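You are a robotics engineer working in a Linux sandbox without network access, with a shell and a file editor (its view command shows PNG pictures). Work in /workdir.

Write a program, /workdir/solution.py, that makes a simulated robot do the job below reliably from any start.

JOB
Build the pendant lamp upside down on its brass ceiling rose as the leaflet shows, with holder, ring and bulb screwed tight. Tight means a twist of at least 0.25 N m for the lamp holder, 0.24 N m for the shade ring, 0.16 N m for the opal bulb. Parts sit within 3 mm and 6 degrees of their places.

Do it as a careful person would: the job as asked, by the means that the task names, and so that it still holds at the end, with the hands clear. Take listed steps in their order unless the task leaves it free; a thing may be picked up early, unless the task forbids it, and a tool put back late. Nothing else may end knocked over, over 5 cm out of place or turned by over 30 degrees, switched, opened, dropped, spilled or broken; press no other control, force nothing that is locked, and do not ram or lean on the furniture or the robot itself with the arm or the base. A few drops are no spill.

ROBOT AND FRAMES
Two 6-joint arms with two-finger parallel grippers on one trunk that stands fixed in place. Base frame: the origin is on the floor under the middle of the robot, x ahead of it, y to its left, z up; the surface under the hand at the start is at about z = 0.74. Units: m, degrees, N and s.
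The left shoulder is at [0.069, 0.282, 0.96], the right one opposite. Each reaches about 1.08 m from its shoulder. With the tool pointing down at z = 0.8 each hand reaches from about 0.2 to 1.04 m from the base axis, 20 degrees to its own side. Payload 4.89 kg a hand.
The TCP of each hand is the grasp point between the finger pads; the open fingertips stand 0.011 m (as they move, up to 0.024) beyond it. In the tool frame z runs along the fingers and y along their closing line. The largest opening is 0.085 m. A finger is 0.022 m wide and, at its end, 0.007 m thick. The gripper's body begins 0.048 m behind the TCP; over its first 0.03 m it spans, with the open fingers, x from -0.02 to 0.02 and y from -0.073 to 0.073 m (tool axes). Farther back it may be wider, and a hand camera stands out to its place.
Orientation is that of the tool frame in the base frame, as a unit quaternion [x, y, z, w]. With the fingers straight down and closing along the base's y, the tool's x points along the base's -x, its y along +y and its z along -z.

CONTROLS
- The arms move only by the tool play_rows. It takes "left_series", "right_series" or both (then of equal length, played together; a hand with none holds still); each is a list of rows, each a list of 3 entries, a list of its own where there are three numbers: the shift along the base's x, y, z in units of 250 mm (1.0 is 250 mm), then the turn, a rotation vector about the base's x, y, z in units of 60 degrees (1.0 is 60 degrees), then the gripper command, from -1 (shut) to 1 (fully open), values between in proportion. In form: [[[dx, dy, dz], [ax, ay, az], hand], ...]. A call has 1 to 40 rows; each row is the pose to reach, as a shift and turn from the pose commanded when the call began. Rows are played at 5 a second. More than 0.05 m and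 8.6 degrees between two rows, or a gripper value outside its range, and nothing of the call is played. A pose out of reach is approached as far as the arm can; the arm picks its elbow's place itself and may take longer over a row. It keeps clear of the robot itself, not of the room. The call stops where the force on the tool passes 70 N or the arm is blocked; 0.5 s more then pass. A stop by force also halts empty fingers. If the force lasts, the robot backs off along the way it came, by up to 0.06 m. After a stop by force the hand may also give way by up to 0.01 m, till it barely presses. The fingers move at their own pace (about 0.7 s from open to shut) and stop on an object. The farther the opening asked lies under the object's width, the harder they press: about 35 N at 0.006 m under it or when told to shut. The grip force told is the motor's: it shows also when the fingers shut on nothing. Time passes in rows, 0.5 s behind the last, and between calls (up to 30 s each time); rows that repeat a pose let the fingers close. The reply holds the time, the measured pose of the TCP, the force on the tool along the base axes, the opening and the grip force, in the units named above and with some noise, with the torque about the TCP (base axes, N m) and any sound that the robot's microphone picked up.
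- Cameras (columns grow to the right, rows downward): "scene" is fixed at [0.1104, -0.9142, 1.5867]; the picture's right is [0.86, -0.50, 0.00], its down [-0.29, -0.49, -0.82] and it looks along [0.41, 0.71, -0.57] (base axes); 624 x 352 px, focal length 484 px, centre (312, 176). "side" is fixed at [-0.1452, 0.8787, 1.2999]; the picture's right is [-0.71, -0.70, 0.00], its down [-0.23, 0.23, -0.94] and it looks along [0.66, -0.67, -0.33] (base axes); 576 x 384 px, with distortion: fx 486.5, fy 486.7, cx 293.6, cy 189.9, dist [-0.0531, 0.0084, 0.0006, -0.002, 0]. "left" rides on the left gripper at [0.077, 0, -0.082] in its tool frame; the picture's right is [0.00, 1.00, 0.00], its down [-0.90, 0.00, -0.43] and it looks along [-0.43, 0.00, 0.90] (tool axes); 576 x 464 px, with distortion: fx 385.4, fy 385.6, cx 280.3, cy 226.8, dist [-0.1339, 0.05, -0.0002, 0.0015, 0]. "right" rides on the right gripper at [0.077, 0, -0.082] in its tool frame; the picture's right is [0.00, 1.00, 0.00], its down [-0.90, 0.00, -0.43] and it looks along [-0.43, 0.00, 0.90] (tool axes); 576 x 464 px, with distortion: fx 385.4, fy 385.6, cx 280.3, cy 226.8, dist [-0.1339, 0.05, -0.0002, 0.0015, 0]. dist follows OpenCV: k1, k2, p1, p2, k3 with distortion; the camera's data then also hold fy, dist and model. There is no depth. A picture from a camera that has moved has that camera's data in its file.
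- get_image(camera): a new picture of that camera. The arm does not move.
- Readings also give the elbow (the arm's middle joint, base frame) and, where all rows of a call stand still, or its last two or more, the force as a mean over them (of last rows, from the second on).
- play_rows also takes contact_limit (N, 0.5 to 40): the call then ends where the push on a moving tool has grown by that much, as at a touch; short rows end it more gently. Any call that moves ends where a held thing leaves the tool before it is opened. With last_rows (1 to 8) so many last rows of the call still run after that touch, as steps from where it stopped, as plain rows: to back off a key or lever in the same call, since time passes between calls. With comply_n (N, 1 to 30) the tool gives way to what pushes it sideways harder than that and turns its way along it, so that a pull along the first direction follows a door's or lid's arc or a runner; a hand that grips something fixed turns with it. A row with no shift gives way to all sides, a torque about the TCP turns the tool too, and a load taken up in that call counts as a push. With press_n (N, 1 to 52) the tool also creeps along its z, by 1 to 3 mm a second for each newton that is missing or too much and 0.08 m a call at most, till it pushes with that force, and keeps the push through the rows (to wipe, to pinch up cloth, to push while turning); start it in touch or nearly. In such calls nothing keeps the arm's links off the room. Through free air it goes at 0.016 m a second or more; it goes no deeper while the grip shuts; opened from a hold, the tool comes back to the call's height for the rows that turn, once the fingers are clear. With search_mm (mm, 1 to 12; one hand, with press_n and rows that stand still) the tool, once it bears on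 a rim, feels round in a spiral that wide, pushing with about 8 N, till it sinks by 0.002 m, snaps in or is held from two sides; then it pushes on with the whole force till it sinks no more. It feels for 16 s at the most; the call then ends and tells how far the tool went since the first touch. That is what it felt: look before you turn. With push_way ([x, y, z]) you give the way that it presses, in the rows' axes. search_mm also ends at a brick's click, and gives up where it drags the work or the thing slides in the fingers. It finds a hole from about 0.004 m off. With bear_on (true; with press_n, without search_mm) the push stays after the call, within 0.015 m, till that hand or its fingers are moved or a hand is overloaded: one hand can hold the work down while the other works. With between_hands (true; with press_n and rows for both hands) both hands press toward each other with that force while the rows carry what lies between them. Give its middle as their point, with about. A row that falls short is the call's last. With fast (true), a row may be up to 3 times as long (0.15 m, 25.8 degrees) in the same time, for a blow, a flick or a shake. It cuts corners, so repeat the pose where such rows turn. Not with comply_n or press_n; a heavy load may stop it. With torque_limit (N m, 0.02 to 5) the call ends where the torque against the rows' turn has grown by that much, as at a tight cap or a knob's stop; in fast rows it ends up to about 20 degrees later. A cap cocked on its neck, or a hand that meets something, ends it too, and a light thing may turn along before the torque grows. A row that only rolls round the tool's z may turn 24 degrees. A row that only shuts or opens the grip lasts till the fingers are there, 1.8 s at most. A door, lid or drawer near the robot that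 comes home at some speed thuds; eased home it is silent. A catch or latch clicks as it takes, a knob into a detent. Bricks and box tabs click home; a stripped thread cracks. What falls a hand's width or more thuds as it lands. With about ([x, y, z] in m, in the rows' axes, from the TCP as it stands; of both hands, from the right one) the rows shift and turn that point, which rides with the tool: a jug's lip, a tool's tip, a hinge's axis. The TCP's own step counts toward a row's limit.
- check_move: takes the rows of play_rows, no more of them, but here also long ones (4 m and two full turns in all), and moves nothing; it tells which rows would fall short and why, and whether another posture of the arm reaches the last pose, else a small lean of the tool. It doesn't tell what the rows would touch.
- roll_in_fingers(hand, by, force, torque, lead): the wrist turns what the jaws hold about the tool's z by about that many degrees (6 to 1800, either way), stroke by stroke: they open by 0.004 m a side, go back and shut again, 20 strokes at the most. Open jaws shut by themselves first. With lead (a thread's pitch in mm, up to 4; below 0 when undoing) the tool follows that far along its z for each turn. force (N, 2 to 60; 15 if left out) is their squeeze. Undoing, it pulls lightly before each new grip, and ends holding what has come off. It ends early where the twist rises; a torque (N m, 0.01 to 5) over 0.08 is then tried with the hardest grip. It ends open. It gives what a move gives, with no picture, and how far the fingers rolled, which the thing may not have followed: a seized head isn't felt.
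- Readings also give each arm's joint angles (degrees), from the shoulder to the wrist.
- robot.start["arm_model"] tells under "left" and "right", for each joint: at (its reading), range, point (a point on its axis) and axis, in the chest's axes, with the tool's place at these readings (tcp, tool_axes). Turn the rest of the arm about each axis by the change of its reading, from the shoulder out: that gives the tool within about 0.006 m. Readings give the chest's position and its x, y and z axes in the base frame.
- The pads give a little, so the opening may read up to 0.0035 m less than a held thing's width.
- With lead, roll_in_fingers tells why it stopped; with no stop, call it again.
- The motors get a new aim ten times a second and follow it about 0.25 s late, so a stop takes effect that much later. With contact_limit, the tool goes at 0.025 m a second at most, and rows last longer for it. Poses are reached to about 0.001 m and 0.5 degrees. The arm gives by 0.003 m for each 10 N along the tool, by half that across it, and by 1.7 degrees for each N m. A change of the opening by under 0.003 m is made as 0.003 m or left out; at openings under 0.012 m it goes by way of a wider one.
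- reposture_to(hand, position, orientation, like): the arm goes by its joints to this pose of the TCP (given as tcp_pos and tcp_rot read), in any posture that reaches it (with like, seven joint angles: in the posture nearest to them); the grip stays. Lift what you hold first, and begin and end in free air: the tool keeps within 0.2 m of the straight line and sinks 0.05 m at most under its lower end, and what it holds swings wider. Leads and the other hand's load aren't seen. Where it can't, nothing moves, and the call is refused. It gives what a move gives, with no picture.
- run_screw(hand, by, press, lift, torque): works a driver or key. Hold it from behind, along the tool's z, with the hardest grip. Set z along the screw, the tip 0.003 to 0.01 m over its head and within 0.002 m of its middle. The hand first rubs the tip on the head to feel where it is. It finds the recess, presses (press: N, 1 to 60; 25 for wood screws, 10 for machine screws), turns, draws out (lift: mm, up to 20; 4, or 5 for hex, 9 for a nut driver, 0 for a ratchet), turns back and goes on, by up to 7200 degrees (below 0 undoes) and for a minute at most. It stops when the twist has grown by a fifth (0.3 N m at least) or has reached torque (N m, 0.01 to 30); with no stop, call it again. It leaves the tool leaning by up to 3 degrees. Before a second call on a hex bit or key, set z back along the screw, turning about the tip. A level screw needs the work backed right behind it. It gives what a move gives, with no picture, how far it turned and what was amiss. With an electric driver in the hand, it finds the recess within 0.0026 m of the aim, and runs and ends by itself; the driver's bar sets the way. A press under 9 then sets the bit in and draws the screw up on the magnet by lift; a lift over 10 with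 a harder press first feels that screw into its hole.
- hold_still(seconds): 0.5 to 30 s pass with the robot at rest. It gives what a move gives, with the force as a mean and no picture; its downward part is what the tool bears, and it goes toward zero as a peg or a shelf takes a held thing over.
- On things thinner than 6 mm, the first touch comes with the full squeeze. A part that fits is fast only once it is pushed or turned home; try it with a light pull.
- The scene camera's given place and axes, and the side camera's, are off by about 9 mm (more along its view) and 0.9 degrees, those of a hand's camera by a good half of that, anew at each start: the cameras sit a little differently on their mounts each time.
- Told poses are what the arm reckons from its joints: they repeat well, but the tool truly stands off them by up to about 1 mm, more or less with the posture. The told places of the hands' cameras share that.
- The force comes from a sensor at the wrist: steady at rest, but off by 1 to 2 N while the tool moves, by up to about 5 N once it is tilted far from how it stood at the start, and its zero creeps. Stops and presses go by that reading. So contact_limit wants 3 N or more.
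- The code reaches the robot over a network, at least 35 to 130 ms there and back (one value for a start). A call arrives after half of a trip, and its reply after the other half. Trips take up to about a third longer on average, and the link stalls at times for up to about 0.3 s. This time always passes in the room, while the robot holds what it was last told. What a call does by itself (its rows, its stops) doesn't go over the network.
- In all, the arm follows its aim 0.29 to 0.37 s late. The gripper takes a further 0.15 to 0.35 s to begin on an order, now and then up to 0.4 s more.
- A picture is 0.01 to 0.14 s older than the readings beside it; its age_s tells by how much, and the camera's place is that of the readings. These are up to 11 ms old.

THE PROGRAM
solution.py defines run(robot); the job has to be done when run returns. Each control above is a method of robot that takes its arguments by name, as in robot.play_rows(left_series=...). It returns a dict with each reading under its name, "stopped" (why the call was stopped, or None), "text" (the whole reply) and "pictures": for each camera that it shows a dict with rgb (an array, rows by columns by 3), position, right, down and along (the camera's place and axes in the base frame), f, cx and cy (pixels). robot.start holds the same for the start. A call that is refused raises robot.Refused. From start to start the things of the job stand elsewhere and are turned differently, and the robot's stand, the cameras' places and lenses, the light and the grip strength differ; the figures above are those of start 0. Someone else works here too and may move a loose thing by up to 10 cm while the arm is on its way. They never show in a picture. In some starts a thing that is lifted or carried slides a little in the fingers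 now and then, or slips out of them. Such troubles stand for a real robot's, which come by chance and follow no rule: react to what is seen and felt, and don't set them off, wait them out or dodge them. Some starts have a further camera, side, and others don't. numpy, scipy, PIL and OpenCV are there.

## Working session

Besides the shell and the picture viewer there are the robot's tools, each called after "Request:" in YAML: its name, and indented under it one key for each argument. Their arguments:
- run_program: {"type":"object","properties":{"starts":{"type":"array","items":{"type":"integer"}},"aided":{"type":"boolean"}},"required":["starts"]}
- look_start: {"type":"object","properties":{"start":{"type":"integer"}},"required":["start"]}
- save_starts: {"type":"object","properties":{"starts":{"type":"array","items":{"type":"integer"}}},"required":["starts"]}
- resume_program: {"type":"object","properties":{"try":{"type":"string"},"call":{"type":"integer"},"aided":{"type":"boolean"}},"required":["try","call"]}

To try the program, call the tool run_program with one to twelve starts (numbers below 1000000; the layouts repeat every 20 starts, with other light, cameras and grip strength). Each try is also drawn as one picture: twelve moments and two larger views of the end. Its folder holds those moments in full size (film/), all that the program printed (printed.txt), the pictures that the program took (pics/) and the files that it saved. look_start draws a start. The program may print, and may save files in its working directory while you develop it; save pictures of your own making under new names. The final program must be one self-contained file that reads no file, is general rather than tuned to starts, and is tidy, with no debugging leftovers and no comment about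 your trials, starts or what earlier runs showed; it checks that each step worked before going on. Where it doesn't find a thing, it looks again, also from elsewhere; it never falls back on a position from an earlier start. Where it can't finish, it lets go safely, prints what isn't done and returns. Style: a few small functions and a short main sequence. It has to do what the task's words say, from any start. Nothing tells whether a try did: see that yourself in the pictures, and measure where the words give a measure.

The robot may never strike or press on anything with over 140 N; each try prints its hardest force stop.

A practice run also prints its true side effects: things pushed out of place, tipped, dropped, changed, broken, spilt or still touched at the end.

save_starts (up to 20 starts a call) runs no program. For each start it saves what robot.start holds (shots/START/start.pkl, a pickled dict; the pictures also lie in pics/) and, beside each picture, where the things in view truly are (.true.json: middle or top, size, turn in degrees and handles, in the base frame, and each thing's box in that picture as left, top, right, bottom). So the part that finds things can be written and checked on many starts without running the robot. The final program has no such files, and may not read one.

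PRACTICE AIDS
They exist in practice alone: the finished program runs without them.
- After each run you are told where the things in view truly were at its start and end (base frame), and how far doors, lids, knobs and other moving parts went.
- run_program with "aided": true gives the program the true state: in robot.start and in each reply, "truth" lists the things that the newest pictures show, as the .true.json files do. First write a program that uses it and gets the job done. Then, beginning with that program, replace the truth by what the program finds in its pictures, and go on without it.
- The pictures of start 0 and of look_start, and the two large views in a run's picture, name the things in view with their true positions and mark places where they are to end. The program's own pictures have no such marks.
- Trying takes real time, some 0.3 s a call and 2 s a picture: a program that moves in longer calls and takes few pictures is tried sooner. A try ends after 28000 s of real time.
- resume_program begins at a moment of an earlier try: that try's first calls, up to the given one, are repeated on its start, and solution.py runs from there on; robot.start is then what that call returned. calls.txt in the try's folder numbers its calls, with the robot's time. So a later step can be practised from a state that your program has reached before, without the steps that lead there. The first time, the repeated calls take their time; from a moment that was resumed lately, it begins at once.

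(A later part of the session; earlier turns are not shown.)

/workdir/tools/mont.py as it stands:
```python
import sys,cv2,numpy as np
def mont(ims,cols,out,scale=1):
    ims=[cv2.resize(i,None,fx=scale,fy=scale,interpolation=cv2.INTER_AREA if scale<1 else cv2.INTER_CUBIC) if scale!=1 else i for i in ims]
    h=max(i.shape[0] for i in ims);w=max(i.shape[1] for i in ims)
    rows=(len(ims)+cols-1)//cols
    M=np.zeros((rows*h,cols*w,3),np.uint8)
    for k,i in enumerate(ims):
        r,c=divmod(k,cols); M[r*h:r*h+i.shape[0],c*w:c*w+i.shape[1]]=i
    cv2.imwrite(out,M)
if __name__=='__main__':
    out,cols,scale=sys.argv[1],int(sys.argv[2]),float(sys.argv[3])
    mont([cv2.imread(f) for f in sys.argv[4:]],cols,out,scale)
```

```bash
cd /workdir && cat src/b_view.py
```

```text
class View:
    """A picture of a hand camera. The mount is the camera's shift and turn from its told place."""

    def __init__(self, picture, tcp, gap, mount, grey=None):
        self.picture, self.tcp, self.gap = picture, np.array(tcp), gap
        self.told = Rot.from_matrix(np.c_[picture["right"], picture["down"], picture["along"]]).as_matrix()
        self.tool = Rot.from_matrix(self.told @ CAMERA_AXES.T)
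        self.set_mount(mount)
        self.tones = cv2.GaussianBlur(np.sqrt(picture["rgb"].astype(np.float32) + 4), (0, 0), 0.8)
        self.slopes = np.stack(np.gradient(self.tones, axis=(1, 0)), -1)
        self.open = self.past_fingers(1.2 * MM if mount.any() else 7 * MM)
        self.grey = np.median(self.tones[self.open], axis=0) if grey is None else grey
        self.colours = self.sort_colours()

    def set_mount(self, mount):
        self.axes = self.told @ Rot.from_rotvec(mount[3:]).as_matrix()
        self.eye = self.tcp + self.tool.apply(CAMERA_AT) + self.told @ mount[:3]

    def sort_colours(self):
        """A mask for each material, by its colour against the table's grey."""
        red, green, blue = np.moveaxis(2 * np.log(self.tones / self.grey), 2, 0)
        light, ruddy, yellow = (red + green + blue) / 3, red - green, green - blue
        cold = ruddy < -0.14
        warm = ~cold & ((ruddy + yellow > 0.28) | (yellow > 0.2))
        masks = {"green": cold, "brass": warm & (yellow > 1.85 * ruddy),
                 "oak": warm & (yellow < 1.85 * ruddy) & (light > -0.7),
                 "walnut": warm & (yellow < 1.25 * ruddy) & (light < -0.15),
                 "black": ~warm & ~cold & (light < -0.55), "white": ~warm & ~cold & (light > 0.28)}
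        return {name: mask & self.open for name, mask in masks.items()}

    def past_fingers(self, margin):
        """The mask of the pixels that the gripper doesn't hide."""
        mask = np.ones(self.tones.shape[:2], np.uint8)
        pad, tip = self.gap / 2 - margin, tip_reach(self.gap) + margin
        finger = (0.011, [(pad, tip), (pad + 0.013 + 2 * margin, tip), (pad, tip - 0.04), (pad + 0.019 + 2 * margin, tip - 0.04)])
        links = (0.016, [(pad + 0.001, tip - 0.039), (pad + 0.034 + 2 * margin, tip - 0.043), (0.075, -0.05), (min(pad + 0.001, 0.02), -0.05)])
        for side in (1, -1):
            for half, corners in (finger, links):
                box = [(x, side * y, z) for y, z in corners for x in (half + margin, -half - margin)]
                pixels = self.project(self.tcp + self.tool.apply(box)).astype(np.int32)
                cv2.fillConvexPoly(mask, cv2.convexHull(pixels), 0)
        mask[:3] = mask[-3:] = mask[:, :3] = mask[:, -3:] = 0
        return mask > 0

    def project(self, points):
        p = self.picture
        local = (points - self.eye) @ self.axes
        x, y = np.moveaxis(local[..., :2] / np.maximum(local[..., 2:], 0.005), -1, 0)
        k1, k2, p1, p2, k3 = p.get("dist", np.zeros(5))
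        r = np.minimum(x * x + y * y, 1.5)
        gain = 1 + r * (k1 + r * (k2 + r * k3))
        u = x * gain + 2 * p1 * x * y + p2 * (r + 2 * x * x)
        v = y * gain + p1 * (r + 2 * y * y) + 2 * p2 * x * y
        return np.stack([u * p["f"] + p["cx"], v * p.get("fy", p["f"]) + p["cy"]], -1)

    def nudge(self, point, pixels):
        """The level shift that moves a point by so many pixels."""
        rates = (self.project(point + MM * np.array([X, Y])) - self.project(point)) / MM
        return np.r_[np.linalg.lstsq(rates.T, pixels, rcond=None)[0], 0]

    def ground(self, pixel, z):
        """The place at this height that a pixel shows."""
        p = self.picture
        ray = self.axes @ [(pixel[0] - p["cx"]) / p["f"], (pixel[1] - p["cy"]) / p["f"], 1]
        place = self.eye + ray * (z - self.eye[2]) / min(ray[2], -0.1)
        return place + self.nudge(place, pixel - self.project(place))

    def shadow(self, body):
        """The mask of the pixels that a part covers."""
        mask, rings = np.zeros(self.open.shape, np.uint8), np.round(self.project(body.rings()) * 8).astype(np.int32)
        quads = np.stack([rings, np.roll(rings, 1, 0), np.roll(rings, (1, 1), (0, 1)), np.roll(rings, 1, 1)], 2)
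        for quad in quads.reshape(-1, 4, 2):
            cv2.fillConvexPoly(mask, quad, 1, shift=3)
        return (mask > 0) & self.open

    def shows(self, body):
        """The share of a part that lies in the picture, clear of the fingers."""
        return read(self.open, self.project(body.rings())).mean()

    def sees(self, points, solids):
        """Which points are hidden neither by the gripper nor by these parts."""
        rays = points[:, None] + unit(self.eye - points)[:, None] * np.r_[1:30:0.7, 30:160:1.5][:, None] * MM
        seen = read(self.open, self.project(points))
        for solid in solids:
            seen[seen] = ~solid.contains(rays[seen]).any(1)
        return seen

    def paint(self, body, others=()):
        """The share of a part's visible faces that has its colour."""
        points = body.skin()
        points = points[self.sees(points, [body, *others])]
        return read(self.colours[PARTS[body.kind].colour], self.project(points)).sum() / max(len(points), 1)

    def lines(self, body, others=()):
        """The visible points of a part's outline, their pixels, and the outline's normals there."""
        points, tangents = body.outline(self.eye)
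        seen = self.sees(points, [body, *others])
        points, pixels = points[seen], self.project(points[seen])
        ahead = unit(self.project(points + 0.1 * MM * tangents[seen]) - pixels)
        return points, pixels, ahead[:, ::-1] * [1, -1]

    def edges(self, pixels, normals, width):
        """Along each normal: how many pixels off the likeliest edge lies, and a weight for it."""
        if not len(pixels):
            return np.zeros(0), np.zeros(0)
        offsets = np.arange(-width - 1, width + 1.01, 0.25)
        spots = (pixels[:, None] + normals[:, None] * offsets[:, None]).astype(np.float32)
        tones = cv2.remap(self.tones, spots[..., 0], spots[..., 1], cv2.INTER_CUBIC, borderMode=cv2.BORDER_REPLICATE)
        rise = np.linalg.norm(tones[:, 4:] - tones[:, :-4], axis=2)
        before, here, after, offsets = rise[:, :-2], rise[:, 1:-1], rise[:, 2:], offsets[3:-3]
        peaks = (here >= before) & (here > after)
        best = np.arange(len(pixels)), (peaks * here * np.exp(-(offsets / width) ** 2)).argmax(1)
        fine = 0.125 * (before - after)[best] / np.minimum((before - 2 * here + after)[best], -1e-6)
        return offsets[best[1]] + fine * peaks[best], np.clip(here[best] / 0.4 - 0.25, 0, 1) * peaks[best]

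    def pull(self, points, normals, pivot):
        """Pixels along the normals for each unit of shift and of turn about the pivot."""
        rates = (self.project(points[:, None] + 1e-5 * np.eye(3)) - self.project(points)[:, None]) / 1e-5
        across = (rates * normals[:, None]).sum(2)
        return np.c_[across, np.cross(points - pivot, across)]


def read(image, pixels):
    """The image's values at these pixels, or at the nearest of its border."""
    columns = np.clip(pixels[..., 0] + 0.5, 0, image.shape[1] - 1).astype(int)
    return image[np.clip(pixels[..., 1] + 0.5, 0, image.shape[0] - 1).astype(int), columns]


def freedoms(shifts=(), turns=()):
    """Ways in which a part may be off, one to a row, each as long as is likely (m, degrees)."""
    return np.array([np.r_[s, 0, 0, 0] for s in shifts] + [np.r_[0, 0, 0, np.radians(t)] for t in turns])


def slide(view, body, first, second, others=()):
    """Shifts a part by up to these two vectors to where its outline best meets the picture's edges."""
    points, pixels, normals = view.lines(body, others)
    if len(points) < 10:
        return body
    keep = slice(None, None, 1 + len(points) // 150)
    moves = [view.project(points[keep] + way) - pixels[keep] for way in (first, second)]
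    counts = [2 * int(min(np.linalg.norm(m, axis=1).mean() / 1.3, 22)) + 3 for m in moves]
    a, b = (g.ravel() for g in np.meshgrid(*[np.linspace(-1, 1, n) for n in counts]))
    slopes = read(view.slopes, pixels[keep] + a[:, None, None] * moves[0] + b[:, None, None] * moves[1])
    across, along = (np.linalg.norm(np.einsum("gpcd,pd->gpc", slopes, n), axis=2)
                     for n in (normals[keep], normals[keep, ::-1] * [1, -1]))
    best = np.tanh(np.maximum(across - along, 0) / 0.7).mean(1).argmax()
    return body.moved(a[best] * first + b[best] * second)


def fit(views, body, ways, others=(), widths=(3, 2, 1.5, 1.5)):
    """Moves a part in the given ways onto the edges; its support is the share of its outline found."""
    total, support = np.zeros(len(ways)), 0.0
    for width in widths:
        rows = []
        for view in views:
            points, pixels, normals = view.lines(body, others)
            rows.append(np.c_[view.pull(points, normals, body.middle) @ ways.T, np.c_[view.edges(pixels, normals, width)]])
        rows = np.vstack(rows)
        if len(rows) < 20:
            return body.moved(0)
        rates, offsets, strength, step = rows[:, :-2], rows[:, -2], rows[:, -1], 0 * total
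        for _ in range(4):
            weighted = rates.T * strength / (1 + ((offsets - rates @ step) / (0.3 * width)) ** 2)
            step = np.linalg.solve(weighted @ rates + np.eye(len(ways)), weighted @ offsets - total)
        total, twist = total + step, step @ ways
        body = body.moved(twist[:3], Rot.from_rotvec(twist[3:]))
        support = np.mean(strength * (abs(offsets - rates @ step) < 0.9))
    body.support, body.view = support, views[0]
    return body


def overlap(a, b):
    return np.count_nonzero(a & b) / max(np.count_nonzero(a | b), 1)


def cover(view, body, centre):
    """Shifts a part, level, till the middle of its shadow lies on a pixel."""
    body = body.moved(view.ground(centre, body.middle[2]) - body.middle)
    for _ in range(2):
        sums = cv2.moments(view.shadow(body).view(np.uint8))
        if sums["m00"]:
            body = body.moved(view.nudge(body.middle, centre - np.array([sums["m10"], sums["m01"]]) / sums["m00"]))
    return body


def refine(view, body, reach, others=()):
    """A resting part, moved onto its edges in the picture."""
    body = slide(view, body, X * reach, Y * reach, others)
    return fit([view], body, freedoms([X * 0.01, Y * 0.01], [UP * 10]), others)


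def sightings(view, poses):
    """The patches of a part's colour that have its shape too, as parts scored by how well they match."""
    _, labels, stats, centres = cv2.connectedComponentsWithStats(view.colours[PARTS[poses[0].kind].colour].view(np.uint8))
    for label in np.flatnonzero(stats[1:, 4] > 60) + 1:
        place = view.ground(centres[label], poses[0].middle[2])
        across = np.ptp(view.project(poses[0].moved(place - poses[0].middle).rings()), axis=(0, 1)).max()
        if not 0.55 < stats[label, 2:4].max() / across < 1.6:
            continue
        patch = labels == label
        body = max((cover(view, pose, centres[label]) for pose in poses), key=lambda b: overlap(view.shadow(b), patch))
        if overlap(view.shadow(body), patch) > 0.35:
            body = refine(view, body, 4 * MM)
            body.score = body.support * overlap(view.shadow(body), patch) * view.shows(body)
            yield body


def landmarks(views, kinds, rests=1):
    """The sightings in these pictures in groups, one for each thing, the surest first."""
    groups = []
    for body in sorted((b for view in views for kind in kinds for b in sightings(view, resting(kind, rests))), key=lambda b: -b.score):
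        near = [group for group in groups if apart(group[0].middle, body.middle) < max(group[0].radius, 0.025)]
        if body.score > 0.3 and not near:
            groups.append([body])
        elif body.score > 0.3 and near[0][0].kind == body.kind:
            near[0].append(body)
    return sorted(groups, key=lambda group: -sum(body.score ** 2 for body in group))


def solve_mount(views, groups):
    """The camera's mount with which each thing shows at one place from all sides, the things, and the usual miss."""
    seen = [(i, b.view, b.along(0.015), b.view.project(b.along(0.015))) for i, group in enumerate(groups) for b in group]

    def misses(guess):
        for view in views:
            view.set_mount(guess[:6])
        places = guess[6:].reshape(-1, 2)
        pixels = [view.project(at_height(places[i], point[2])) - pixel for i, view, point, pixel in seen]
        return np.concatenate([guess[:6] * 30] + pixels)

    first = np.concatenate([np.zeros(6)] + [group[0].foot[:2] for group in groups])
    best = least_squares(misses, first, loss="soft_l1", f_scale=0.3, x_scale=MM).x
    things = [group[0].moved(at_height(place - group[0].foot[:2], 0)) for group, place in zip(groups, best[6:].reshape(-1, 2))]
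    return best[:6], things, np.percentile(abs(misses(best)), 80)


def calibrate(views):
    """The mount from the things in these pictures, or None where they don't agree on one."""
    groups = [group for group in landmarks(views, set(PARTS) - {"bulb"}) if group[0].score > 0.45]
    for reach in (4 * MM, 2 * MM, 0):
        if not groups:
            return None
        mount, things, miss = solve_mount(views, groups)
        if reach:
            groups = [[refine(view, thing, reach) for view in views if view.shows(thing) > 0.6] for thing in things]
            groups = list(filter(None, ([body for body in group if body.support > 0.6] for group in groups)))
    return mount if miss < 0.7 and len({body.view for group in groups for body in group}) >= len(views) - 1 else None
```

```bash
cd /workdir && cat src/c_arm.py tools/dev.py tools/ov.py
```

```text
class Trouble(Exception):
    """A step didn't work."""


def need(condition, complaint):
    if not condition:
        raise Trouble(complaint)


class Arm:
    """One arm, moved by absolute poses of its TCP. What it holds is a part in the tool's frame."""

    def __init__(self, robot, side):
        self.robot, self.side, self.sign = robot, side, 1 if side == "left" else -1
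        self.mount, self.grey, self.held = np.zeros(6), None, None
        self.note(robot.start)
        self.aim, self.aim_rot, self.opening = self.pos, self.rot, self.gap
        self.shoulder = np.add(robot.start["arm_model"][side]["point"][0], robot.start["chest position"])
        self.home = self.shoulder + [0.42, 0.06 * self.sign, 0.12]

    def note(self, reply):
        def reading(name):
            return np.array(reply[f"{self.side}_{name}"], float)
        self.reply = reply
        self.pos, self.rot = reading("tcp_pos"), Rot.from_quat(reading("tcp_rot"))
        self.force, self.torque = reading("wrist_force"), reading("ft_torque")
        self.gap, self.squeeze = float(reading("finger_gap")), float(reading("grip_force"))
        self.wrist = self.sign * reading("joint angles")[-1]

    def posture(self, pos, rot):
        """How far a pose stretches the two long links, and how far it turns the wrist to the left."""
        back, _, ahead = rot.as_matrix().T
        centre = pos - 0.242 * ahead - self.shoulder
        bearing = np.arctan2(centre[1], centre[0]) + self.sign * np.arcsin(0.133 / max(apart(centre, 0), 0.14))
        across = np.array([-np.sin(bearing), np.cos(bearing), 0])
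        link = unit(np.cross(ahead, across))
        wrist = np.arctan2(np.cross(link, back) @ ahead, -link @ back)
        return np.linalg.norm(np.cross(centre - 0.1 * link, across)), np.degrees(wrist)

    def strain(self, pos, rot):
        """How awkward a pose is; 100 and more where it is out of reach."""
        stretch, wrist = self.posture(pos, rot)
        return stretch + 100 * max(stretch - 0.785, 0) + (wrist / 120) ** 2 + 100 * (stretch > 0.808 or abs(wrist) > 168)

    def in_reach(self, pos, rot):
        """This place, drawn toward the shoulder as far as need be."""
        inward = unit(at_height(self.shoulder - pos, 0))
        return pos + inward * 1.1 * max(self.posture(pos, rot)[0] - 0.8, 0)

    def play(self, steps, **options):
        """Plays (shift, turn in degrees) rows from the aimed pose; tells whether all were played."""
        grip = float(np.clip(self.opening / 0.0425 - 1, -1, 1))
        rows = [[(shift / 0.25).tolist(), (spin / 60).tolist(), grip] for shift, spin in steps]
        self.note(self.robot.play_rows(**{f"{self.side}_series": rows}, **options))
        self.aim, self.aim_rot = self.aim + steps[-1][0], Rot.from_rotvec(steps[-1][1], degrees=True) * self.aim_rot
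        strayed = np.linalg.norm(self.aim - self.pos) > 1.5 * MM or (self.aim_rot * self.rot.inv()).magnitude() > 0.02
        if self.reply["stopped"] or (strayed and np.linalg.norm(self.force) < 3):
            self.aim, self.aim_rot = self.pos, self.rot
        elif "press_n" in options:
            self.aim = self.pos - UP * (1 + 0.3 * self.force[2]) * MM
        return not self.reply["stopped"]

    def go(self, pos, rot=None, speed=0.2, **options):
        """Goes straight to a pose. With a contact limit, it tells whether it went all the way."""
        rot = self.aim_rot if rot is None else rot
        while True:
            shift, spin = pos - self.aim, (rot * self.aim_rot.inv()).as_rotvec(degrees=True)
            count = int(max(np.linalg.norm(shift) / speed, np.linalg.norm(spin) / 40) * 5) + 1
            done = self.play([(shift * i / count, spin * i / count) for i in range(1, min(count, 40) + 1)], **options)
            need(done or options, f"the {self.side} arm {self.reply['stopped']}")
            if count <= 40 or not done:
                return done

    def settle(self, pos, rot):
        """Goes to a pose and takes out what the joints' friction leaves."""
        self.go(pos, rot, speed=0.08)
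        for _ in range(3):
            if apart(pos, self.pos) < 0.25 * MM:
                break
            self.go(self.aim + 0.8 * at_height(pos - self.pos, 0))

    def touch_down(self, z):
        """Lowers the TCP toward a height till it meets something; tells whether it got there."""
        return self.go(at_height(self.aim, z), speed=0.015, contact_limit=4)

    def spin(self, degrees, pace=20, **options):
        """Turns the tool to the left about its own axis."""
        count, axis = int(abs(degrees) / pace) + 1, -self.aim_rot.apply(UP)
        return self.play([(np.zeros(3), axis * degrees * i / count) for i in range(1, count + 1)], **options)

    def stay(self, rows=1, **options):
        return self.play([(np.zeros(3), np.zeros(3))] * rows, **options)

    def open(self, opening):
        self.opening, self.held = opening, None
        self.stay()
        self.aim, self.aim_rot = self.pos, self.rot

    def shut_on(self, kind):
        """Shuts the fingers on a part and waits till they press."""
        part = PARTS[kind]
        self.opening = 0 if part.off_axis else part.width - (0.0045 if kind == "bulb" else 0.008)
        for rows in (1, 2, 3, 3):
            self.stay(rows)
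            if rows > 1 and self.grips(kind):
                return
        raise Trouble(f"the fingers didn't get hold of the {kind}")

    def grips(self, kind):
        return self.squeeze > 8 and self.gap > 1.5 * MM and abs(self.gap - PARTS[kind].width) < 5 * MM

    def load(self):
        """What it holds, in the base frame."""
        return self.held.moved(self.pos, self.rot, np.zeros(3))

    def look(self):
        picture = self.robot.get_image(camera=self.side)["pictures"][self.side]
        view = View(picture, self.pos, self.gap, self.mount, self.grey)
        self.grey = view.grey
        return view


def crowding(tree, pos, rot, gap):
    """How near the hand, as a set of balls, comes to the table and to the points in this tree."""
    tip = tip_reach(gap)
    fingers = [(0, side * y, z, r) for y, z, r in [(gap / 2 + 0.003, tip - 0.007, 0.011), (gap / 2 + 0.005, tip - 0.025, 0.012),
                                                   (gap / 2 + 0.02, tip - 0.058, 0.019), (0.054, -0.072, 0.019)] for side in (1, -1)]
    trunk = [(0, 0, -0.07, 0.022), (0.082, 0, -0.098, 0.022), (-0.045, 0, -0.1, 0.022)]
    balls = np.array(fingers + trunk + [(0, 0, z, 0.042) for z in (-0.13, -0.165, -0.2, -0.242)])
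    centres, radii = pos + rot.apply(balls[:, :3]), balls[:, 3]
    room = min((tree.query(centres)[0] - radii).min(), (centres[4:, 2] - radii[4:]).min() - TABLE)
    return 100 * max(0.02 - room, 0) + 2000 * max(0.004 - room, 0)



# ---------------------------------------------------------------- development aids
import pickle, time, functools, builtins
np.set_printoptions(suppress=True, precision=4, linewidth=200)
LOG, TRACE, NOW = [], [], [0]
def say(*a): TRACE.append(f'{NOW[0]:.0f} '+' '.join(str(x) for x in a))
def print(*a): say('PRINT', *a); builtins.print(*[str(x)[:110] for x in a])
_look = Arm.look
def _logged_look(self):
    gi = self.robot.get_image; box = {}
    class Spy:
        @staticmethod
        def get_image(camera): box.update(gi(camera=camera)); return box
    real, self.robot = self.robot, Spy
    try: v = _look(self)
    finally: self.robot = real
    v.n = len(LOG)
    LOG.append(dict(picture=v.picture, tcp=v.tcp, gap=v.gap, mount=self.mount.copy(), grey=v.grey, side=self.side, t=self.reply['t'], bodies=[], truth=box.get('truth')))
    say('  look', v.n)
    return v
Arm.look = _logged_look
def mark(v, *bodies):
    if hasattr(v, 'n'): LOG[v.n]['bodies'] += [(b.kind, b.foot, b.axis, b.support) for b in bodies if b is not None]
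def state(a):
    return ' '.join(str(x) for x in (a.side[0], (a.pos*1000).round(1), 'tilt', round(float(np.degrees(np.arccos(min(1,-a.rot.apply(UP)[2])))),1), 'F', a.force, 'T', a.torque[2], 'gap', round(a.gap*1000, 1), a.squeeze, 'w', a.wrist, (a.reply['stopped'] or '').replace('stopped in row','stop').replace(' hand)',')')[:120], extra(a.reply)))
def show(a, tag=''): say(tag, state(a))
def extra(r):
    return ' | '.join(l for l in r['text'].split('\n') if not l.startswith(('left_', 'right_', 't:', 'chest', 'stopped')) and 'joints allow' not in l)[:200]
_play = Arm.play; CALLS = [0]
def _logged_play(self, steps, **o):
    r = _play(self, steps, **o); NOW[0] = self.reply['t']; CALLS[0] += 1
    say('    play', CALLS[0]+len(LOG), ','.join(f'{k[:5]}={v}' for k, v in o.items()), state(self)); return r
Arm.play = _logged_play
Body.__repr__ = lambda b: f"<{b.kind} {((b.foot-UP*TABLE)*1000).round(1)}" + (f" ax {b.axis.round(3)}" if b.tilt > .01 else '') + f" s{b.support:.2f}>"
Arm.__repr__ = lambda a: a.side
def wrap(name, after=None):
    f = globals().get(name)
    if f is None: return
    @functools.wraps(f)
    def g(*a, **k):
        if after is None: say('>>', name, *[x.kind if isinstance(x, Step) else x for x in a if isinstance(x, (str, Step, Arm))])
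        r = f(*a, **k)
        if after: after(r, *a)
        return r
    globals()[name] = g
for n in 'get_bearings pick insert screw tighten pat_down fit_part stand_bulb place_rose set_down find_stack retire free_hands'.split(): wrap(n)
wrap('recognise', lambda r, v, b, o: (mark(v, r or b), say('  recognise', b, r, r and round(v.paint(r, o), 2))))
wrap('check_hold', lambda r, a, v, o: (mark(v, r), say('  hold', r, a.held)))
wrap('follow', lambda r, v, s, o=(): (mark(v, *s), say('  follow', r, s[0])))
wrap('measure', lambda r, b, *a: (r and mark(r.view, r), say('  measure', r, r and round(r.view.paint(r, b.lamp), 2))))
wrap('calibrate', lambda r, v: say('  mount', None if r is None else (r*1000).round(1)))
wrap('building_site', lambda r, b, rose: say('  site', r, rose, b.loose))
wrap('plan_grasp', lambda r, b, body, g: say('  plan', body, r[0], r[1], (r[2]*DOWN.inv()).as_euler('ZYX', degrees=True).round(), np.round(r[0].posture(r[1], r[2]), 3)))
_run = run
def run(robot):
    t0 = time.process_time()
    try:
        _run(robot)
    finally:
        say('cpu', round(time.process_time()-t0))
        for e in LOG: e['picture'] = dict(e['picture'], rgb=cv2.imencode('.png', e['picture']['rgb'])[1])
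        pickle.dump(LOG, open('log.pkl', 'wb')); open('trace.txt', 'w').write('\n'.join(TRACE)+'\n')
import sys,pickle,glob,numpy as np,cv2
from mont import mont
src=''.join(open(f).read() for f in sorted(glob.glob('/workdir/src/[abcd]*.py'))); exec(src)
def rundir(r): return sorted(glob.glob('/workdir/runs/'+(str(r) if '_' in str(r) else f'*_start{r}')))[-1]
def load(r):
    L=pickle.load(open(rundir(r)+'/log.pkl','rb'))
    for e in L:
        if e['picture']['rgb'].ndim<3: e['picture']['rgb']=cv2.imdecode(e['picture']['rgb'],1)
    return L
def view(e): return View(e['picture'],e['tcp'],e['gap'],e['mount'],e.get('grey'))
def draw(e,n='',bodies=None,sc=1,dots=True):
    v=view(e); im=cv2.resize(e['picture']['rgb'][...,::-1].copy(),None,fx=sc,fy=sc,interpolation=cv2.INTER_CUBIC if sc>1 else cv2.INTER_AREA)
    B=bodies if bodies is not None else [Body(*b[:3]) for b in e['bodies']]
    if dots:
        cs,_=cv2.findContours(v.open.astype(np.uint8),cv2.RETR_LIST,cv2.CHAIN_APPROX_SIMPLE); cv2.drawContours(im,[(c*sc).astype(int) for c in cs],-1,(120,60,0))
        for b in B:
            for u in v.lines(b,[o for o in B if o is not b and o.kind!=b.kind])[1]:
                x,y=np.round((u+.5)*sc-.5).astype(int)
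                if 0<=y<im.shape[0] and 0<=x<im.shape[1]: im[y,x]=(255,0,255)
    im=im[::-1,::-1].copy(); cv2.putText(im,f"{n} {e['side'][0]} t{e['t']:.0f}",(5,im.shape[0]-8),0,.5,(0,255,255)); return im
if __name__=='__main__':
    L=load(sys.argv[1]); sc=float(sys.argv[2]); cols=int(sys.argv[3]); idx=[int(i) for i in sys.argv[4:]] or range(len(L))
    mont([draw(L[i],i%len(L),sc=abs(sc),dots=sc>0) for i in idx],cols,'/workdir/tmp/a.png')
```

```bash
cd /workdir && cat src/d_job.py
```

```text
class Bench:
    """The two arms and what is known of the table: the lamp from its rose up, and the loose things."""

    def __init__(self, robot):
        self.arms = [Arm(robot, "left"), Arm(robot, "right")]
        self.troubles = (Trouble, robot.Refused)
        self.lamp, self.loose, self.boards, self.tried = [], [], [], []

    def things(self):
        return self.lamp + self.loose + self.boards

    def known(self, kind):
        return [body for body in self.loose if body.kind == kind]

    def travel(self, arm, pos, rot):
        """Sends the other arm home and takes this one to a pose, over the top of everything."""
        for other in self.arms:
            if other is not arm and np.linalg.norm(other.pos - other.home) > 0.01:
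                self.hop(other, other.home, DOWN)
        self.hop(arm, pos, rot)

    def hop(self, arm, pos, rot):
        hang = 0.025 if arm.held is None else max(-r.apply(cloud([arm.held]))[:, 2].min() for r in (rot, arm.rot))
        ceiling = max([TABLE + 0.1] + [body.foot[2] + body.height for body in self.lamp]) + max(hang, 0.025) + 0.015
        if arm.aim[2] < ceiling:
            arm.go(arm.in_reach(at_height(arm.aim, ceiling), arm.aim_rot))
        if abs(arm.wrist) > 120 or abs(arm.posture(pos, rot)[1] - arm.wrist) > 120:
            arm.spin(-arm.wrist, pace=8 if arm.held else 20)
        arm.go(arm.in_reach(at_height(pos, max(ceiling, pos[2])), rot), rot)
        if np.linalg.norm(arm.aim - pos) > 2 * MM:
            arm.go(pos, rot)

    def survey(self, arm, sweep=0):
        """Pictures of the arm's half of the table; each sweep takes them from other places."""
        x, z, ys = [(0.62, 0.45, (0.24, 0.42, 0.06)), (0.72, 0.38, (0.5, 0.32, 0.14, -0.04)), (0.52, 0.38, (0.48, 0.26, 0.02))][sweep]
        rot, views = turn(Y, 15) * DOWN, []
        arm.opening = arm.opening if arm.held else 0.085
        for y in ys:
            self.travel(arm, np.array([x, y * arm.sign, TABLE + z]) - rot.apply(CAMERA_AT), rot)
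            views.append(arm.look())
        return views

    def take_stock(self, views, rests=1):
        """Updates the loose things from these pictures; returns those that they show."""
        seen = [group[0] for group in landmarks(views, PARTS, rests) if group[0].score > 0.4]
        seen = [body for body in seen if not any(
            read(body.view.shadow(part), body.view.project(body.skin())).mean() > 0.4 for part in self.lamp)]
        for kind in PARTS:
            found = [body for body in seen if body.kind == kind]
            found += [old for old in self.known(kind) if all(apart(old.middle, new.middle) > 0.04 for new in found)]
            count = 1 + (kind == "gasket") - sum(body.kind == kind for body in self.lamp)
            self.loose = [body for body in self.loose if body.kind != kind] + found[:count]
        return [body for body in seen if body in self.loose]

    def sweeps(self, near):
        """Surveys, one after the other, first by the arm that is nearer to a place."""
        for sweep in range(3):
            for arm in sorted(self.arms, key=lambda arm: apart(arm.shoulder, near)):
                yield self.survey(arm, sweep)

    def search(self, kind, near=X):
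        for views in self.sweeps(near):
            if any(body.kind == kind for body in self.take_stock(views, None)):
                return
        raise Trouble(f"the {kind} is nowhere to be seen")


def get_bearings(bench):
    """Learns how each hand's camera sits on its mount, and where the things are."""
    pictures = []
    for arm in bench.arms:
        bench.hop(arm, arm.home, DOWN)
    for arm in bench.arms:
        for sweep in range(3):
            views = bench.survey(arm, sweep)
            things = sorted((group[0] for group in landmarks(views, ("rose", "gallery", "block", "ring"))), key=lambda b: b.kind != "rose")
            for thing in things[sweep:sweep + 1]:
                hub = arm.in_reach(at_height(thing.foot, TABLE + 0.2), DOWN) - UP * 0.055
                for yaw in (-80, 0, 80):
                    bench.travel(arm, hub, turn(UP, yaw) * DOWN)
                    views.append(arm.look())
            mount = calibrate(views) if things[sweep:] else None
            if mount is not None:
                break
        need(mount is not None, f"the {arm.side} camera's pictures don't agree")
        arm.mount = mount
        pictures += [View(view.picture, view.tcp, view.gap, mount, view.grey) for view in views]
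    bench.take_stock(pictures)
    bench.boards = [Body("board", at_height(gasket.foot, TABLE)) for gasket in bench.known("gasket")]


def spread(kind):
    """The opening with which the fingers go round a part."""
    return PARTS[kind].width + (0.011 if kind == "gasket" else 0.02)


def grasps(body):
    """Poses of the TCP in which a part can be taken, each with a cost."""
    part = PARTS[body.kind]
    if 45 < body.tilt < 135:
        heading = turn(UP, np.degrees(np.arctan2(body.axis[1], body.axis[0])))
        for lean in range(0, 50, 10):
            for flip in (0, 180):
                rot = heading * turn(Y, lean) * turn(UP, flip) * DOWN
                beyond = tip_reach(part.width) - (0.013 if body.kind == "bulb" else 0.003)
                yield body.along(min(part.tips + 0.0165, body.height - 0.002)) - rot.apply(UP) * beyond, rot, (40 - lean) / 8 + flip / 30
        return
    for lean in (0, -6, -12, -18, -26, 12, 24):
        for yaw in range(0, 360, 15):
            rot = turn(UP, yaw) * turn(Y, lean) * DOWN
            tips = body.middle + UP * (part.tips - body.height / 2 + 0.008 * abs(np.sin(np.radians(lean))))
            for side in {part.off_axis, -part.off_axis}:
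                yield tips + rot.apply([0, side, -tip_reach(part.width)]), rot, abs(lean) / 5


def upright_pose(held, foot, yaw):
    """The pose of the TCP that stands a held part upright at a place."""
    rot = turn(UP, yaw) * Rot.align_vectors([UP], [DOWN.apply(held.axis)])[0] * DOWN
    return foot - rot.apply(held.foot), rot


def plan_grasp(bench, body, goal):
    """The arm and the pose with which a part is best taken, to be stood up at the goal."""
    points = cloud([thing for thing in bench.things() if thing is not body] + [Body("board", -UP)])
    tree, options = cKDTree(points[abs(points[:, 2] - TABLE) > body.foot[2] - TABLE - 0.002 if body.kind == "gasket" else ...]), []
    for pos, rot, cost in grasps(body):
        cost += crowding(tree, pos, rot, spread(body.kind)) + sum((rot * old.inv()).magnitude() < 0.4 for old in bench.tried)
        held = body.moved(-pos, rot.inv(), pos)
        ends = [upright_pose(held, goal, yaw) for yaw in (-60, -20, 20, 60)]
        for arm in bench.arms:
            strain = arm.strain(pos + UP * 0.06, rot) + min(arm.strain(*end) for end in ends)
            options.append((cost + strain, arm, pos, rot))
    cost, *best = min(options, key=lambda option: option[0])
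    need(cost < 100, f"the {body.kind} is out of reach")
    return best


def recognise(view, body, others):
    """The part in a close picture, in whichever rest it lies near its supposed place, or None."""
    found = [refine(view, body, 8 * MM, others)]
    if found[0].support < 0.75:
        found += [refine(view, new, MM, others) for new in sightings(view, resting(body.kind)) if apart(new.middle, body.middle) < 0.04]
    best = max(found, key=lambda new: new.support)
    return best if best.support > 0.5 and view.paint(best, others) > 0.35 else None


def approach(bench, kind, goal=None):
    """Brings an open hand over a loose part and looks; returns the arm, the part and the pose to take it in."""
    for _ in range(5):
        if not bench.known(kind):
            bench.search(kind)
        old = min(bench.known(kind), key=lambda body: apart(body.middle, X if goal is None else goal))
        arm, pos, rot = plan_grasp(bench, old, old.foot if goal is None else goal)
        arm.opening = spread(kind)
        bench.travel(arm, at_height(pos, cloud([old])[:, 2].max() + 0.055), rot)
        body = recognise(arm.look(), old, bench.lamp + bench.known("block") * (kind == "bulb"))
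        bench.loose.remove(old)
        if body is None:
            bench.search(kind, old.middle)
            continue
        bench.loose.append(body)
        if apart(body.middle, old.middle) < 0.008 and body.axis @ old.axis > 0.98:
            spin = Rot.align_vectors([body.axis], [old.axis])[0]
            return arm, body, body.foot + spin.apply(pos - old.foot), spin * rot
    raise Trouble(f"the {kind} isn't where it seems to be")


def pick(bench, kind, goal):
    """Takes a loose part up; returns the arm that holds it."""
    arm, body, pos, rot = approach(bench, kind, goal)
    bench.tried.append(rot)
    above = at_height(pos, arm.pos[2])
    arm.settle(above - UP * 0.02, rot)
    arm.touch_down(pos[2])
    need(arm.pos[2] < pos[2] + 3 * MM, f"the fingers met something on their way to the {kind}")
    arm.shut_on(kind)
    arm.held, arm.source = body.moved(-arm.pos, arm.rot.inv(), arm.pos), (pos, rot)
    arm.go(above, speed=0.06)
    need(arm.grips(kind), f"the {kind} slipped out of the fingers")
    return arm


def check_hold(arm, view, others):
    """Measures how the part now sits in the fingers; returns it in the base frame."""
    x, y, z = view.tool.as_matrix().T
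    old, best = arm.held.moved(view.tcp, view.tool, np.zeros(3)), None
    for sag, swing in [(0, 0)] + [(sag, swing) for sag in (0, 4 * MM, 8 * MM) for swing in (0, -10, 10)][1:]:
        guess = slide(view, old.moved(-UP * sag, turn(y, swing), view.tcp + z * 0.015), x * 4 * MM, y * 2 * MM, others)
        guess = fit([view], guess, freedoms([x * 3 * MM, y * 2 * MM, z * 2 * MM], [y * 3, x]), others)
        best = guess if best is None or guess.support > best.support + 0.05 else best
        if best.support > 0.7:
            break
    if best.support < 0.45:
        return old
    arm.held = best.moved(-view.tcp, view.tool.inv(), view.tcp)
    return best


def follow(view, stack, others=()):
    """Shifts a stack of parts to where the picture shows it; tells whether it does."""
    guide = next((i for i, body in enumerate(stack) if body.kind == "holder"), 0)
    widest, found = np.argmax([body.radius for body in stack]), False
    for i in (widest, guide):
        rest = [*stack[:i], *stack[i + 1:], *others]
        new = refine(view, stack[i], MM if found else 8 * MM, rest)
        if new.support > 0.55 and view.paint(new, rest) > 0.3:
            stack[:], found = [body.moved(new.foot - stack[i].foot) for body in stack], True
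    return found


def find_stack(bench, stack):
    """Looks over the table for a stack that has been moved."""
    widest = max(stack, key=lambda body: body.radius)
    for views in bench.sweeps(widest.foot):
        best = max((new for view in views for new in sightings(view, [widest])), key=lambda new: new.score, default=None)
        if best is not None and best.score > 0.25:
            stack[:] = [body.moved(best.foot - widest.foot) for body in stack]
            return
    raise Trouble(f"the {widest.kind} is nowhere to be seen")


def best_yaw(bench, arm, low, high):
    """The heading of the hand with which the held part is best lowered between two places."""
    tree = cKDTree(cloud([thing for thing in bench.things() if thing.kind != arm.held.kind]))
    return min(range(-150, 151, 10), key=lambda yaw: arm.strain(*upright_pose(arm.held, high, yaw))
               + crowding(tree, *upright_pose(arm.held, low, yaw), spread(arm.held.kind)) * (low[2] < TABLE + 0.02))


def line_up(bench, arm, stack, step):
    """Carries the held part to just over the stack's mouth, by what the camera shows of both."""
    for _ in range(4):
        yaw = best_yaw(bench, arm, stack[0].along(step.rest), stack[0].along(step.mouth + 0.03))
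        pose = upright_pose(arm.held, stack[0].along(step.mouth + 0.015), yaw)
        if apart(arm.pos, pose[0]) > 0.015:
            bench.travel(arm, *pose)
        arm.go(*pose, speed=0.05)
        view, seen = arm.look(), list(stack)
        need(arm.grips(step.kind), f"the {step.kind} slipped out of the fingers")
        load = check_hold(arm, view, stack)
        if not follow(view, seen, [load]):
            find_stack(bench, stack)
            continue
        steep = view.tool.apply(UP)[2] < -0.88
        if steep or apart(seen[0].foot, stack[0].foot) > 3 * MM:
            stack[:] = seen
        if load.tilt < 3 and apart(load.foot, stack[0].foot) < 5 * MM:
            return arm.settle(*upright_pose(arm.held, stack[0].along(step.mouth + 0.005), yaw))
    raise Trouble(f"the {step.kind} can't be lined up")


def insert(bench, arm, stack, step):
    """Lowers the held part onto or into the stack till it rests there, and lets go."""
    for attempt in range(4):
        line_up(bench, arm, stack, step)
        rest = arm.pos[2] - arm.load().foot[2] + TABLE + step.rest
        arm.touch_down(rest - 6 * MM)
        if arm.pos[2] > rest + 2.5 * MM and arm.grips(step.kind):
            if attempt:
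                arm.stay(3, press_n=5, search_mm=3, push_way=[0, 0, -1])
            arm.touch_down(rest - 6 * MM)
        if arm.pos[2] < rest + 2.5 * MM or not arm.grips(step.kind):
            arm.open(PARTS[step.kind].width + (0.008 if step.kind == "gasket" else 0.014))
            return
    raise Trouble(f"the {step.kind} doesn't go on")


def measure(bench, arm, step, z):
    """The step's part as the camera shows it on the lamp, looked for near this height of its foot, or None."""
    view = arm.look()
    guess = Body(step.kind, at_height(bench.lamp[0].foot, z))
    follow(view, bench.lamp, [guess])
    guess = slide(view, Body(step.kind, at_height(bench.lamp[0].foot, z)), UP * 6 * MM, view.tool.apply(Y) * MM, bench.lamp)
    body = fit([view], guess, freedoms([X * MM, Y * MM, UP * 3 * MM]), bench.lamp)
    return body if body.support > 0.45 and view.paint(body, bench.lamp) > 0.25 else None


def take_hold(arm, body, wrist):
    """Grips a part on the lamp from straight above, with the wrist wound to this angle."""
    part = PARTS[body.kind]
    arm.spin(wrist - arm.wrist)
    rot = Rot.align_vectors([-UP], [arm.aim_rot.apply(UP)])[0] * arm.aim_rot
    arm.settle(body.along(part.tips + tip_reach(part.width)), rot)
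    arm.stay(3)
    idle = arm.torque[2]
    arm.shut_on(body.kind)
    return idle


def let_go(arm, kind):
    """Takes the push off without turning back, and opens."""
    arm.go(at_height(arm.aim, max(arm.aim[2], arm.pos[2] - MM)))
    arm.open(PARTS[kind].width + 0.014)


def tighten(arm, body, twist):
    """Turns a snug part on in small steps, pressing so that the rose holds on the table; tells whether it is tight."""
    idle, z = take_hold(arm, body, 60), arm.pos[2]
    for press in np.linspace(8, 28, 21):
        arm.spin(-4, pace=2.1, press_n=float(press))
        if arm.pos[2] < z - 4 * MM:
            return False
        if arm.torque[2] - idle > 1.45 * twist:
            return True
    return False


def screw(bench, step):
    """Screws a part that rests on its thread down to its seat, and tight."""
    part, z, snug = PARTS[step.kind], TABLE + step.rest, False
    arm = min(bench.arms, key=lambda arm: apart(arm.shoulder, bench.lamp[0].foot))
    arm.opening = spread(step.kind)
    bench.travel(arm, bench.lamp[0].along(step.rest + SECTIONS[step.kind][:, 1].max() * MM + 0.03), DOWN)
    for _ in range(14):
        body = measure(bench, arm, step, z)
        need(body, f"the {step.kind} isn't on its thread")
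        z = max(body.foot[2], TABLE + step.seat)
        body = Body(step.kind, at_height(bench.lamp[0].foot, z))
        if snug and z < TABLE + step.seat + 2 * MM:
            tight = tighten(arm, body, step.twist)
            let_go(arm, step.kind)
            if tight:
                return arm
            continue
        take_hold(arm, body, 100 if snug else 160)
        if snug:
            arm.spin(60, pace=12, press_n=2)
        snug = not arm.spin(-320, pace=12, press_n=5, torque_limit=0.1)
        z -= step.pitch * (160 - arm.wrist) / 360
        let_go(arm, step.kind)
    raise Trouble(f"the {step.kind} doesn't get tight")


def pat_down(bench, arm, step):
    """Pushes a gasket down the holder with the fingertips."""
    arm.opening = 0.043
    for _ in range(2):
        over = bench.lamp[0].along(step.mouth + 0.035)
        arm.settle(over, Rot.align_vectors([-UP], [arm.aim_rot.apply(UP)])[0] * arm.aim_rot)
        arm.touch_down(TABLE + step.seat + tip_reach(arm.opening))
        arm.go(over)
        arm.spin(-90 * np.sign(arm.wrist))


def fit_part(bench, step):
    """One step of the leaflet, checked with the camera."""
    arm = pick(bench, step.kind, bench.lamp[0].along(step.mouth + 0.03))
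    insert(bench, arm, bench.lamp, step)
    if step.twist:
        arm = screw(bench, step)
    arm.go(arm.in_reach(arm.aim + UP * 0.025, arm.aim_rot), speed=0.06)
    body = measure(bench, arm, step, TABLE + step.seat)
    if step.kind == "gasket" and (body is None or body.foot[2] > TABLE + step.seat + 2 * MM):
        pat_down(bench, arm, step)
        body = measure(bench, arm, step, TABLE + step.seat)
    need(body and abs(body.foot[2] - TABLE - step.seat) < 2.5 * MM, f"the {step.kind} isn't on its seat")
    bench.loose.remove(min(bench.known(step.kind), key=lambda old: apart(old.middle, body.foot)))
    bench.lamp.append(Body(step.kind, bench.lamp[0].along(step.seat)))


def stand_bulb(bench):
    """Stands the bulb in its wooden block, from where it can be taken from above."""
    block = [approach(bench, "block")[1]]
    arm = pick(bench, "bulb", block[0].along(0.06))
    insert(bench, arm, block, INTO_BLOCK)
    bench.loose = [body for body in bench.loose if body.kind not in ("bulb", "block")]
    bench.loose += block + [Body("bulb", block[0].along(INTO_BLOCK.seat))]


def building_site(bench, rose):
    """A free place near the rose that the arms reach well and where the shade won't hang over the later parts."""
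    others = [thing for thing in bench.things() if thing is not rose]
    middles = np.array([thing.middle for thing in bench.things()])
    xs, ys = (np.arange(low + 0.03, high - 0.03, 0.005) for low, high in zip(middles.min(0)[:2], middles.max(0)[:2]))
    spots = np.array([(x, y, TABLE) for x in xs for y in ys]).reshape(-1, 3)
    spots = np.r_[[rose.foot], spots[cKDTree(cloud(others)[:, :2]).query(spots[:, :2])[0] > rose.radius + 0.015]]
    reach = np.array([apart(spots, arm.shoulder) for arm in bench.arms])
    cost = apart(spots, rose.foot) + 3 * np.maximum(reach.max(0) - 0.87, 0) + 30 * np.maximum(reach.min(0) - 0.85, 0)
    for kind in ("ring", "block", "gasket"):
        room = np.max([apart(spots, body.middle) for body in bench.known(kind)] or [1], axis=0)
        cost += 10 * np.maximum(0.15 - room, 0)
    cost[1:] += 0.04
    return spots[cost.argmin()]


def set_down(bench, arm, pos, rot):
    bench.travel(arm, pos + UP * 0.025, rot)
    arm.touch_down(pos[2] - 4 * MM)
    arm.open(spread(arm.held.kind))
    arm.go(arm.aim + UP * 0.04)


def place_rose(bench):
    """Leaves the rose where there is room to build on it, or else moves it there."""
    rose = approach(bench, "rose")[1]
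    site = building_site(bench, rose)
    if apart(site, rose.foot) > MM:
        arm = pick(bench, "rose", site + UP * 0.06)
        set_down(bench, arm, *upright_pose(arm.held, site, best_yaw(bench, arm, site, site)))
        bench.loose = [body for body in bench.loose if body.kind != "rose"] + [Body("rose", site)]
        rose = approach(bench, "rose")[1]
    bench.loose.remove(rose)
    bench.lamp.append(rose)


def free_hands(bench):
    """Puts back what a hand still holds, and opens both."""
    for arm in bench.arms:
        if arm.held is not None and arm.squeeze > 8 and arm.gap > 1.5 * MM:
            set_down(bench, arm, *arm.source)
        else:
            arm.open(min(arm.gap + 0.012, 0.085))


def retire(bench):
    free_hands(bench)
    for arm in bench.arms:
        bench.hop(arm, arm.home, DOWN)


def persist(bench, task, *details):
    """Tries a task a few times; tells whether it was done."""
    bench.tried = []
    for attempt in range(5):
        try:
            if attempt:
                free_hands(bench)
            task(bench, *details)
            return True
        except bench.troubles as trouble:
            print(f"Trouble: {trouble}.")
    return False


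def run(robot):
    bench = Bench(robot)
    todo = list(STEPS)
    if all(persist(bench, task) for task in (get_bearings, place_rose, stand_bulb)):
        while todo and persist(bench, fit_part, todo[0]):
            todo.pop(0)
    persist(bench, retire)
    print("Not fitted: " + ", ".join(step.kind for step in todo) + "." if todo else "The lamp is built.")
```

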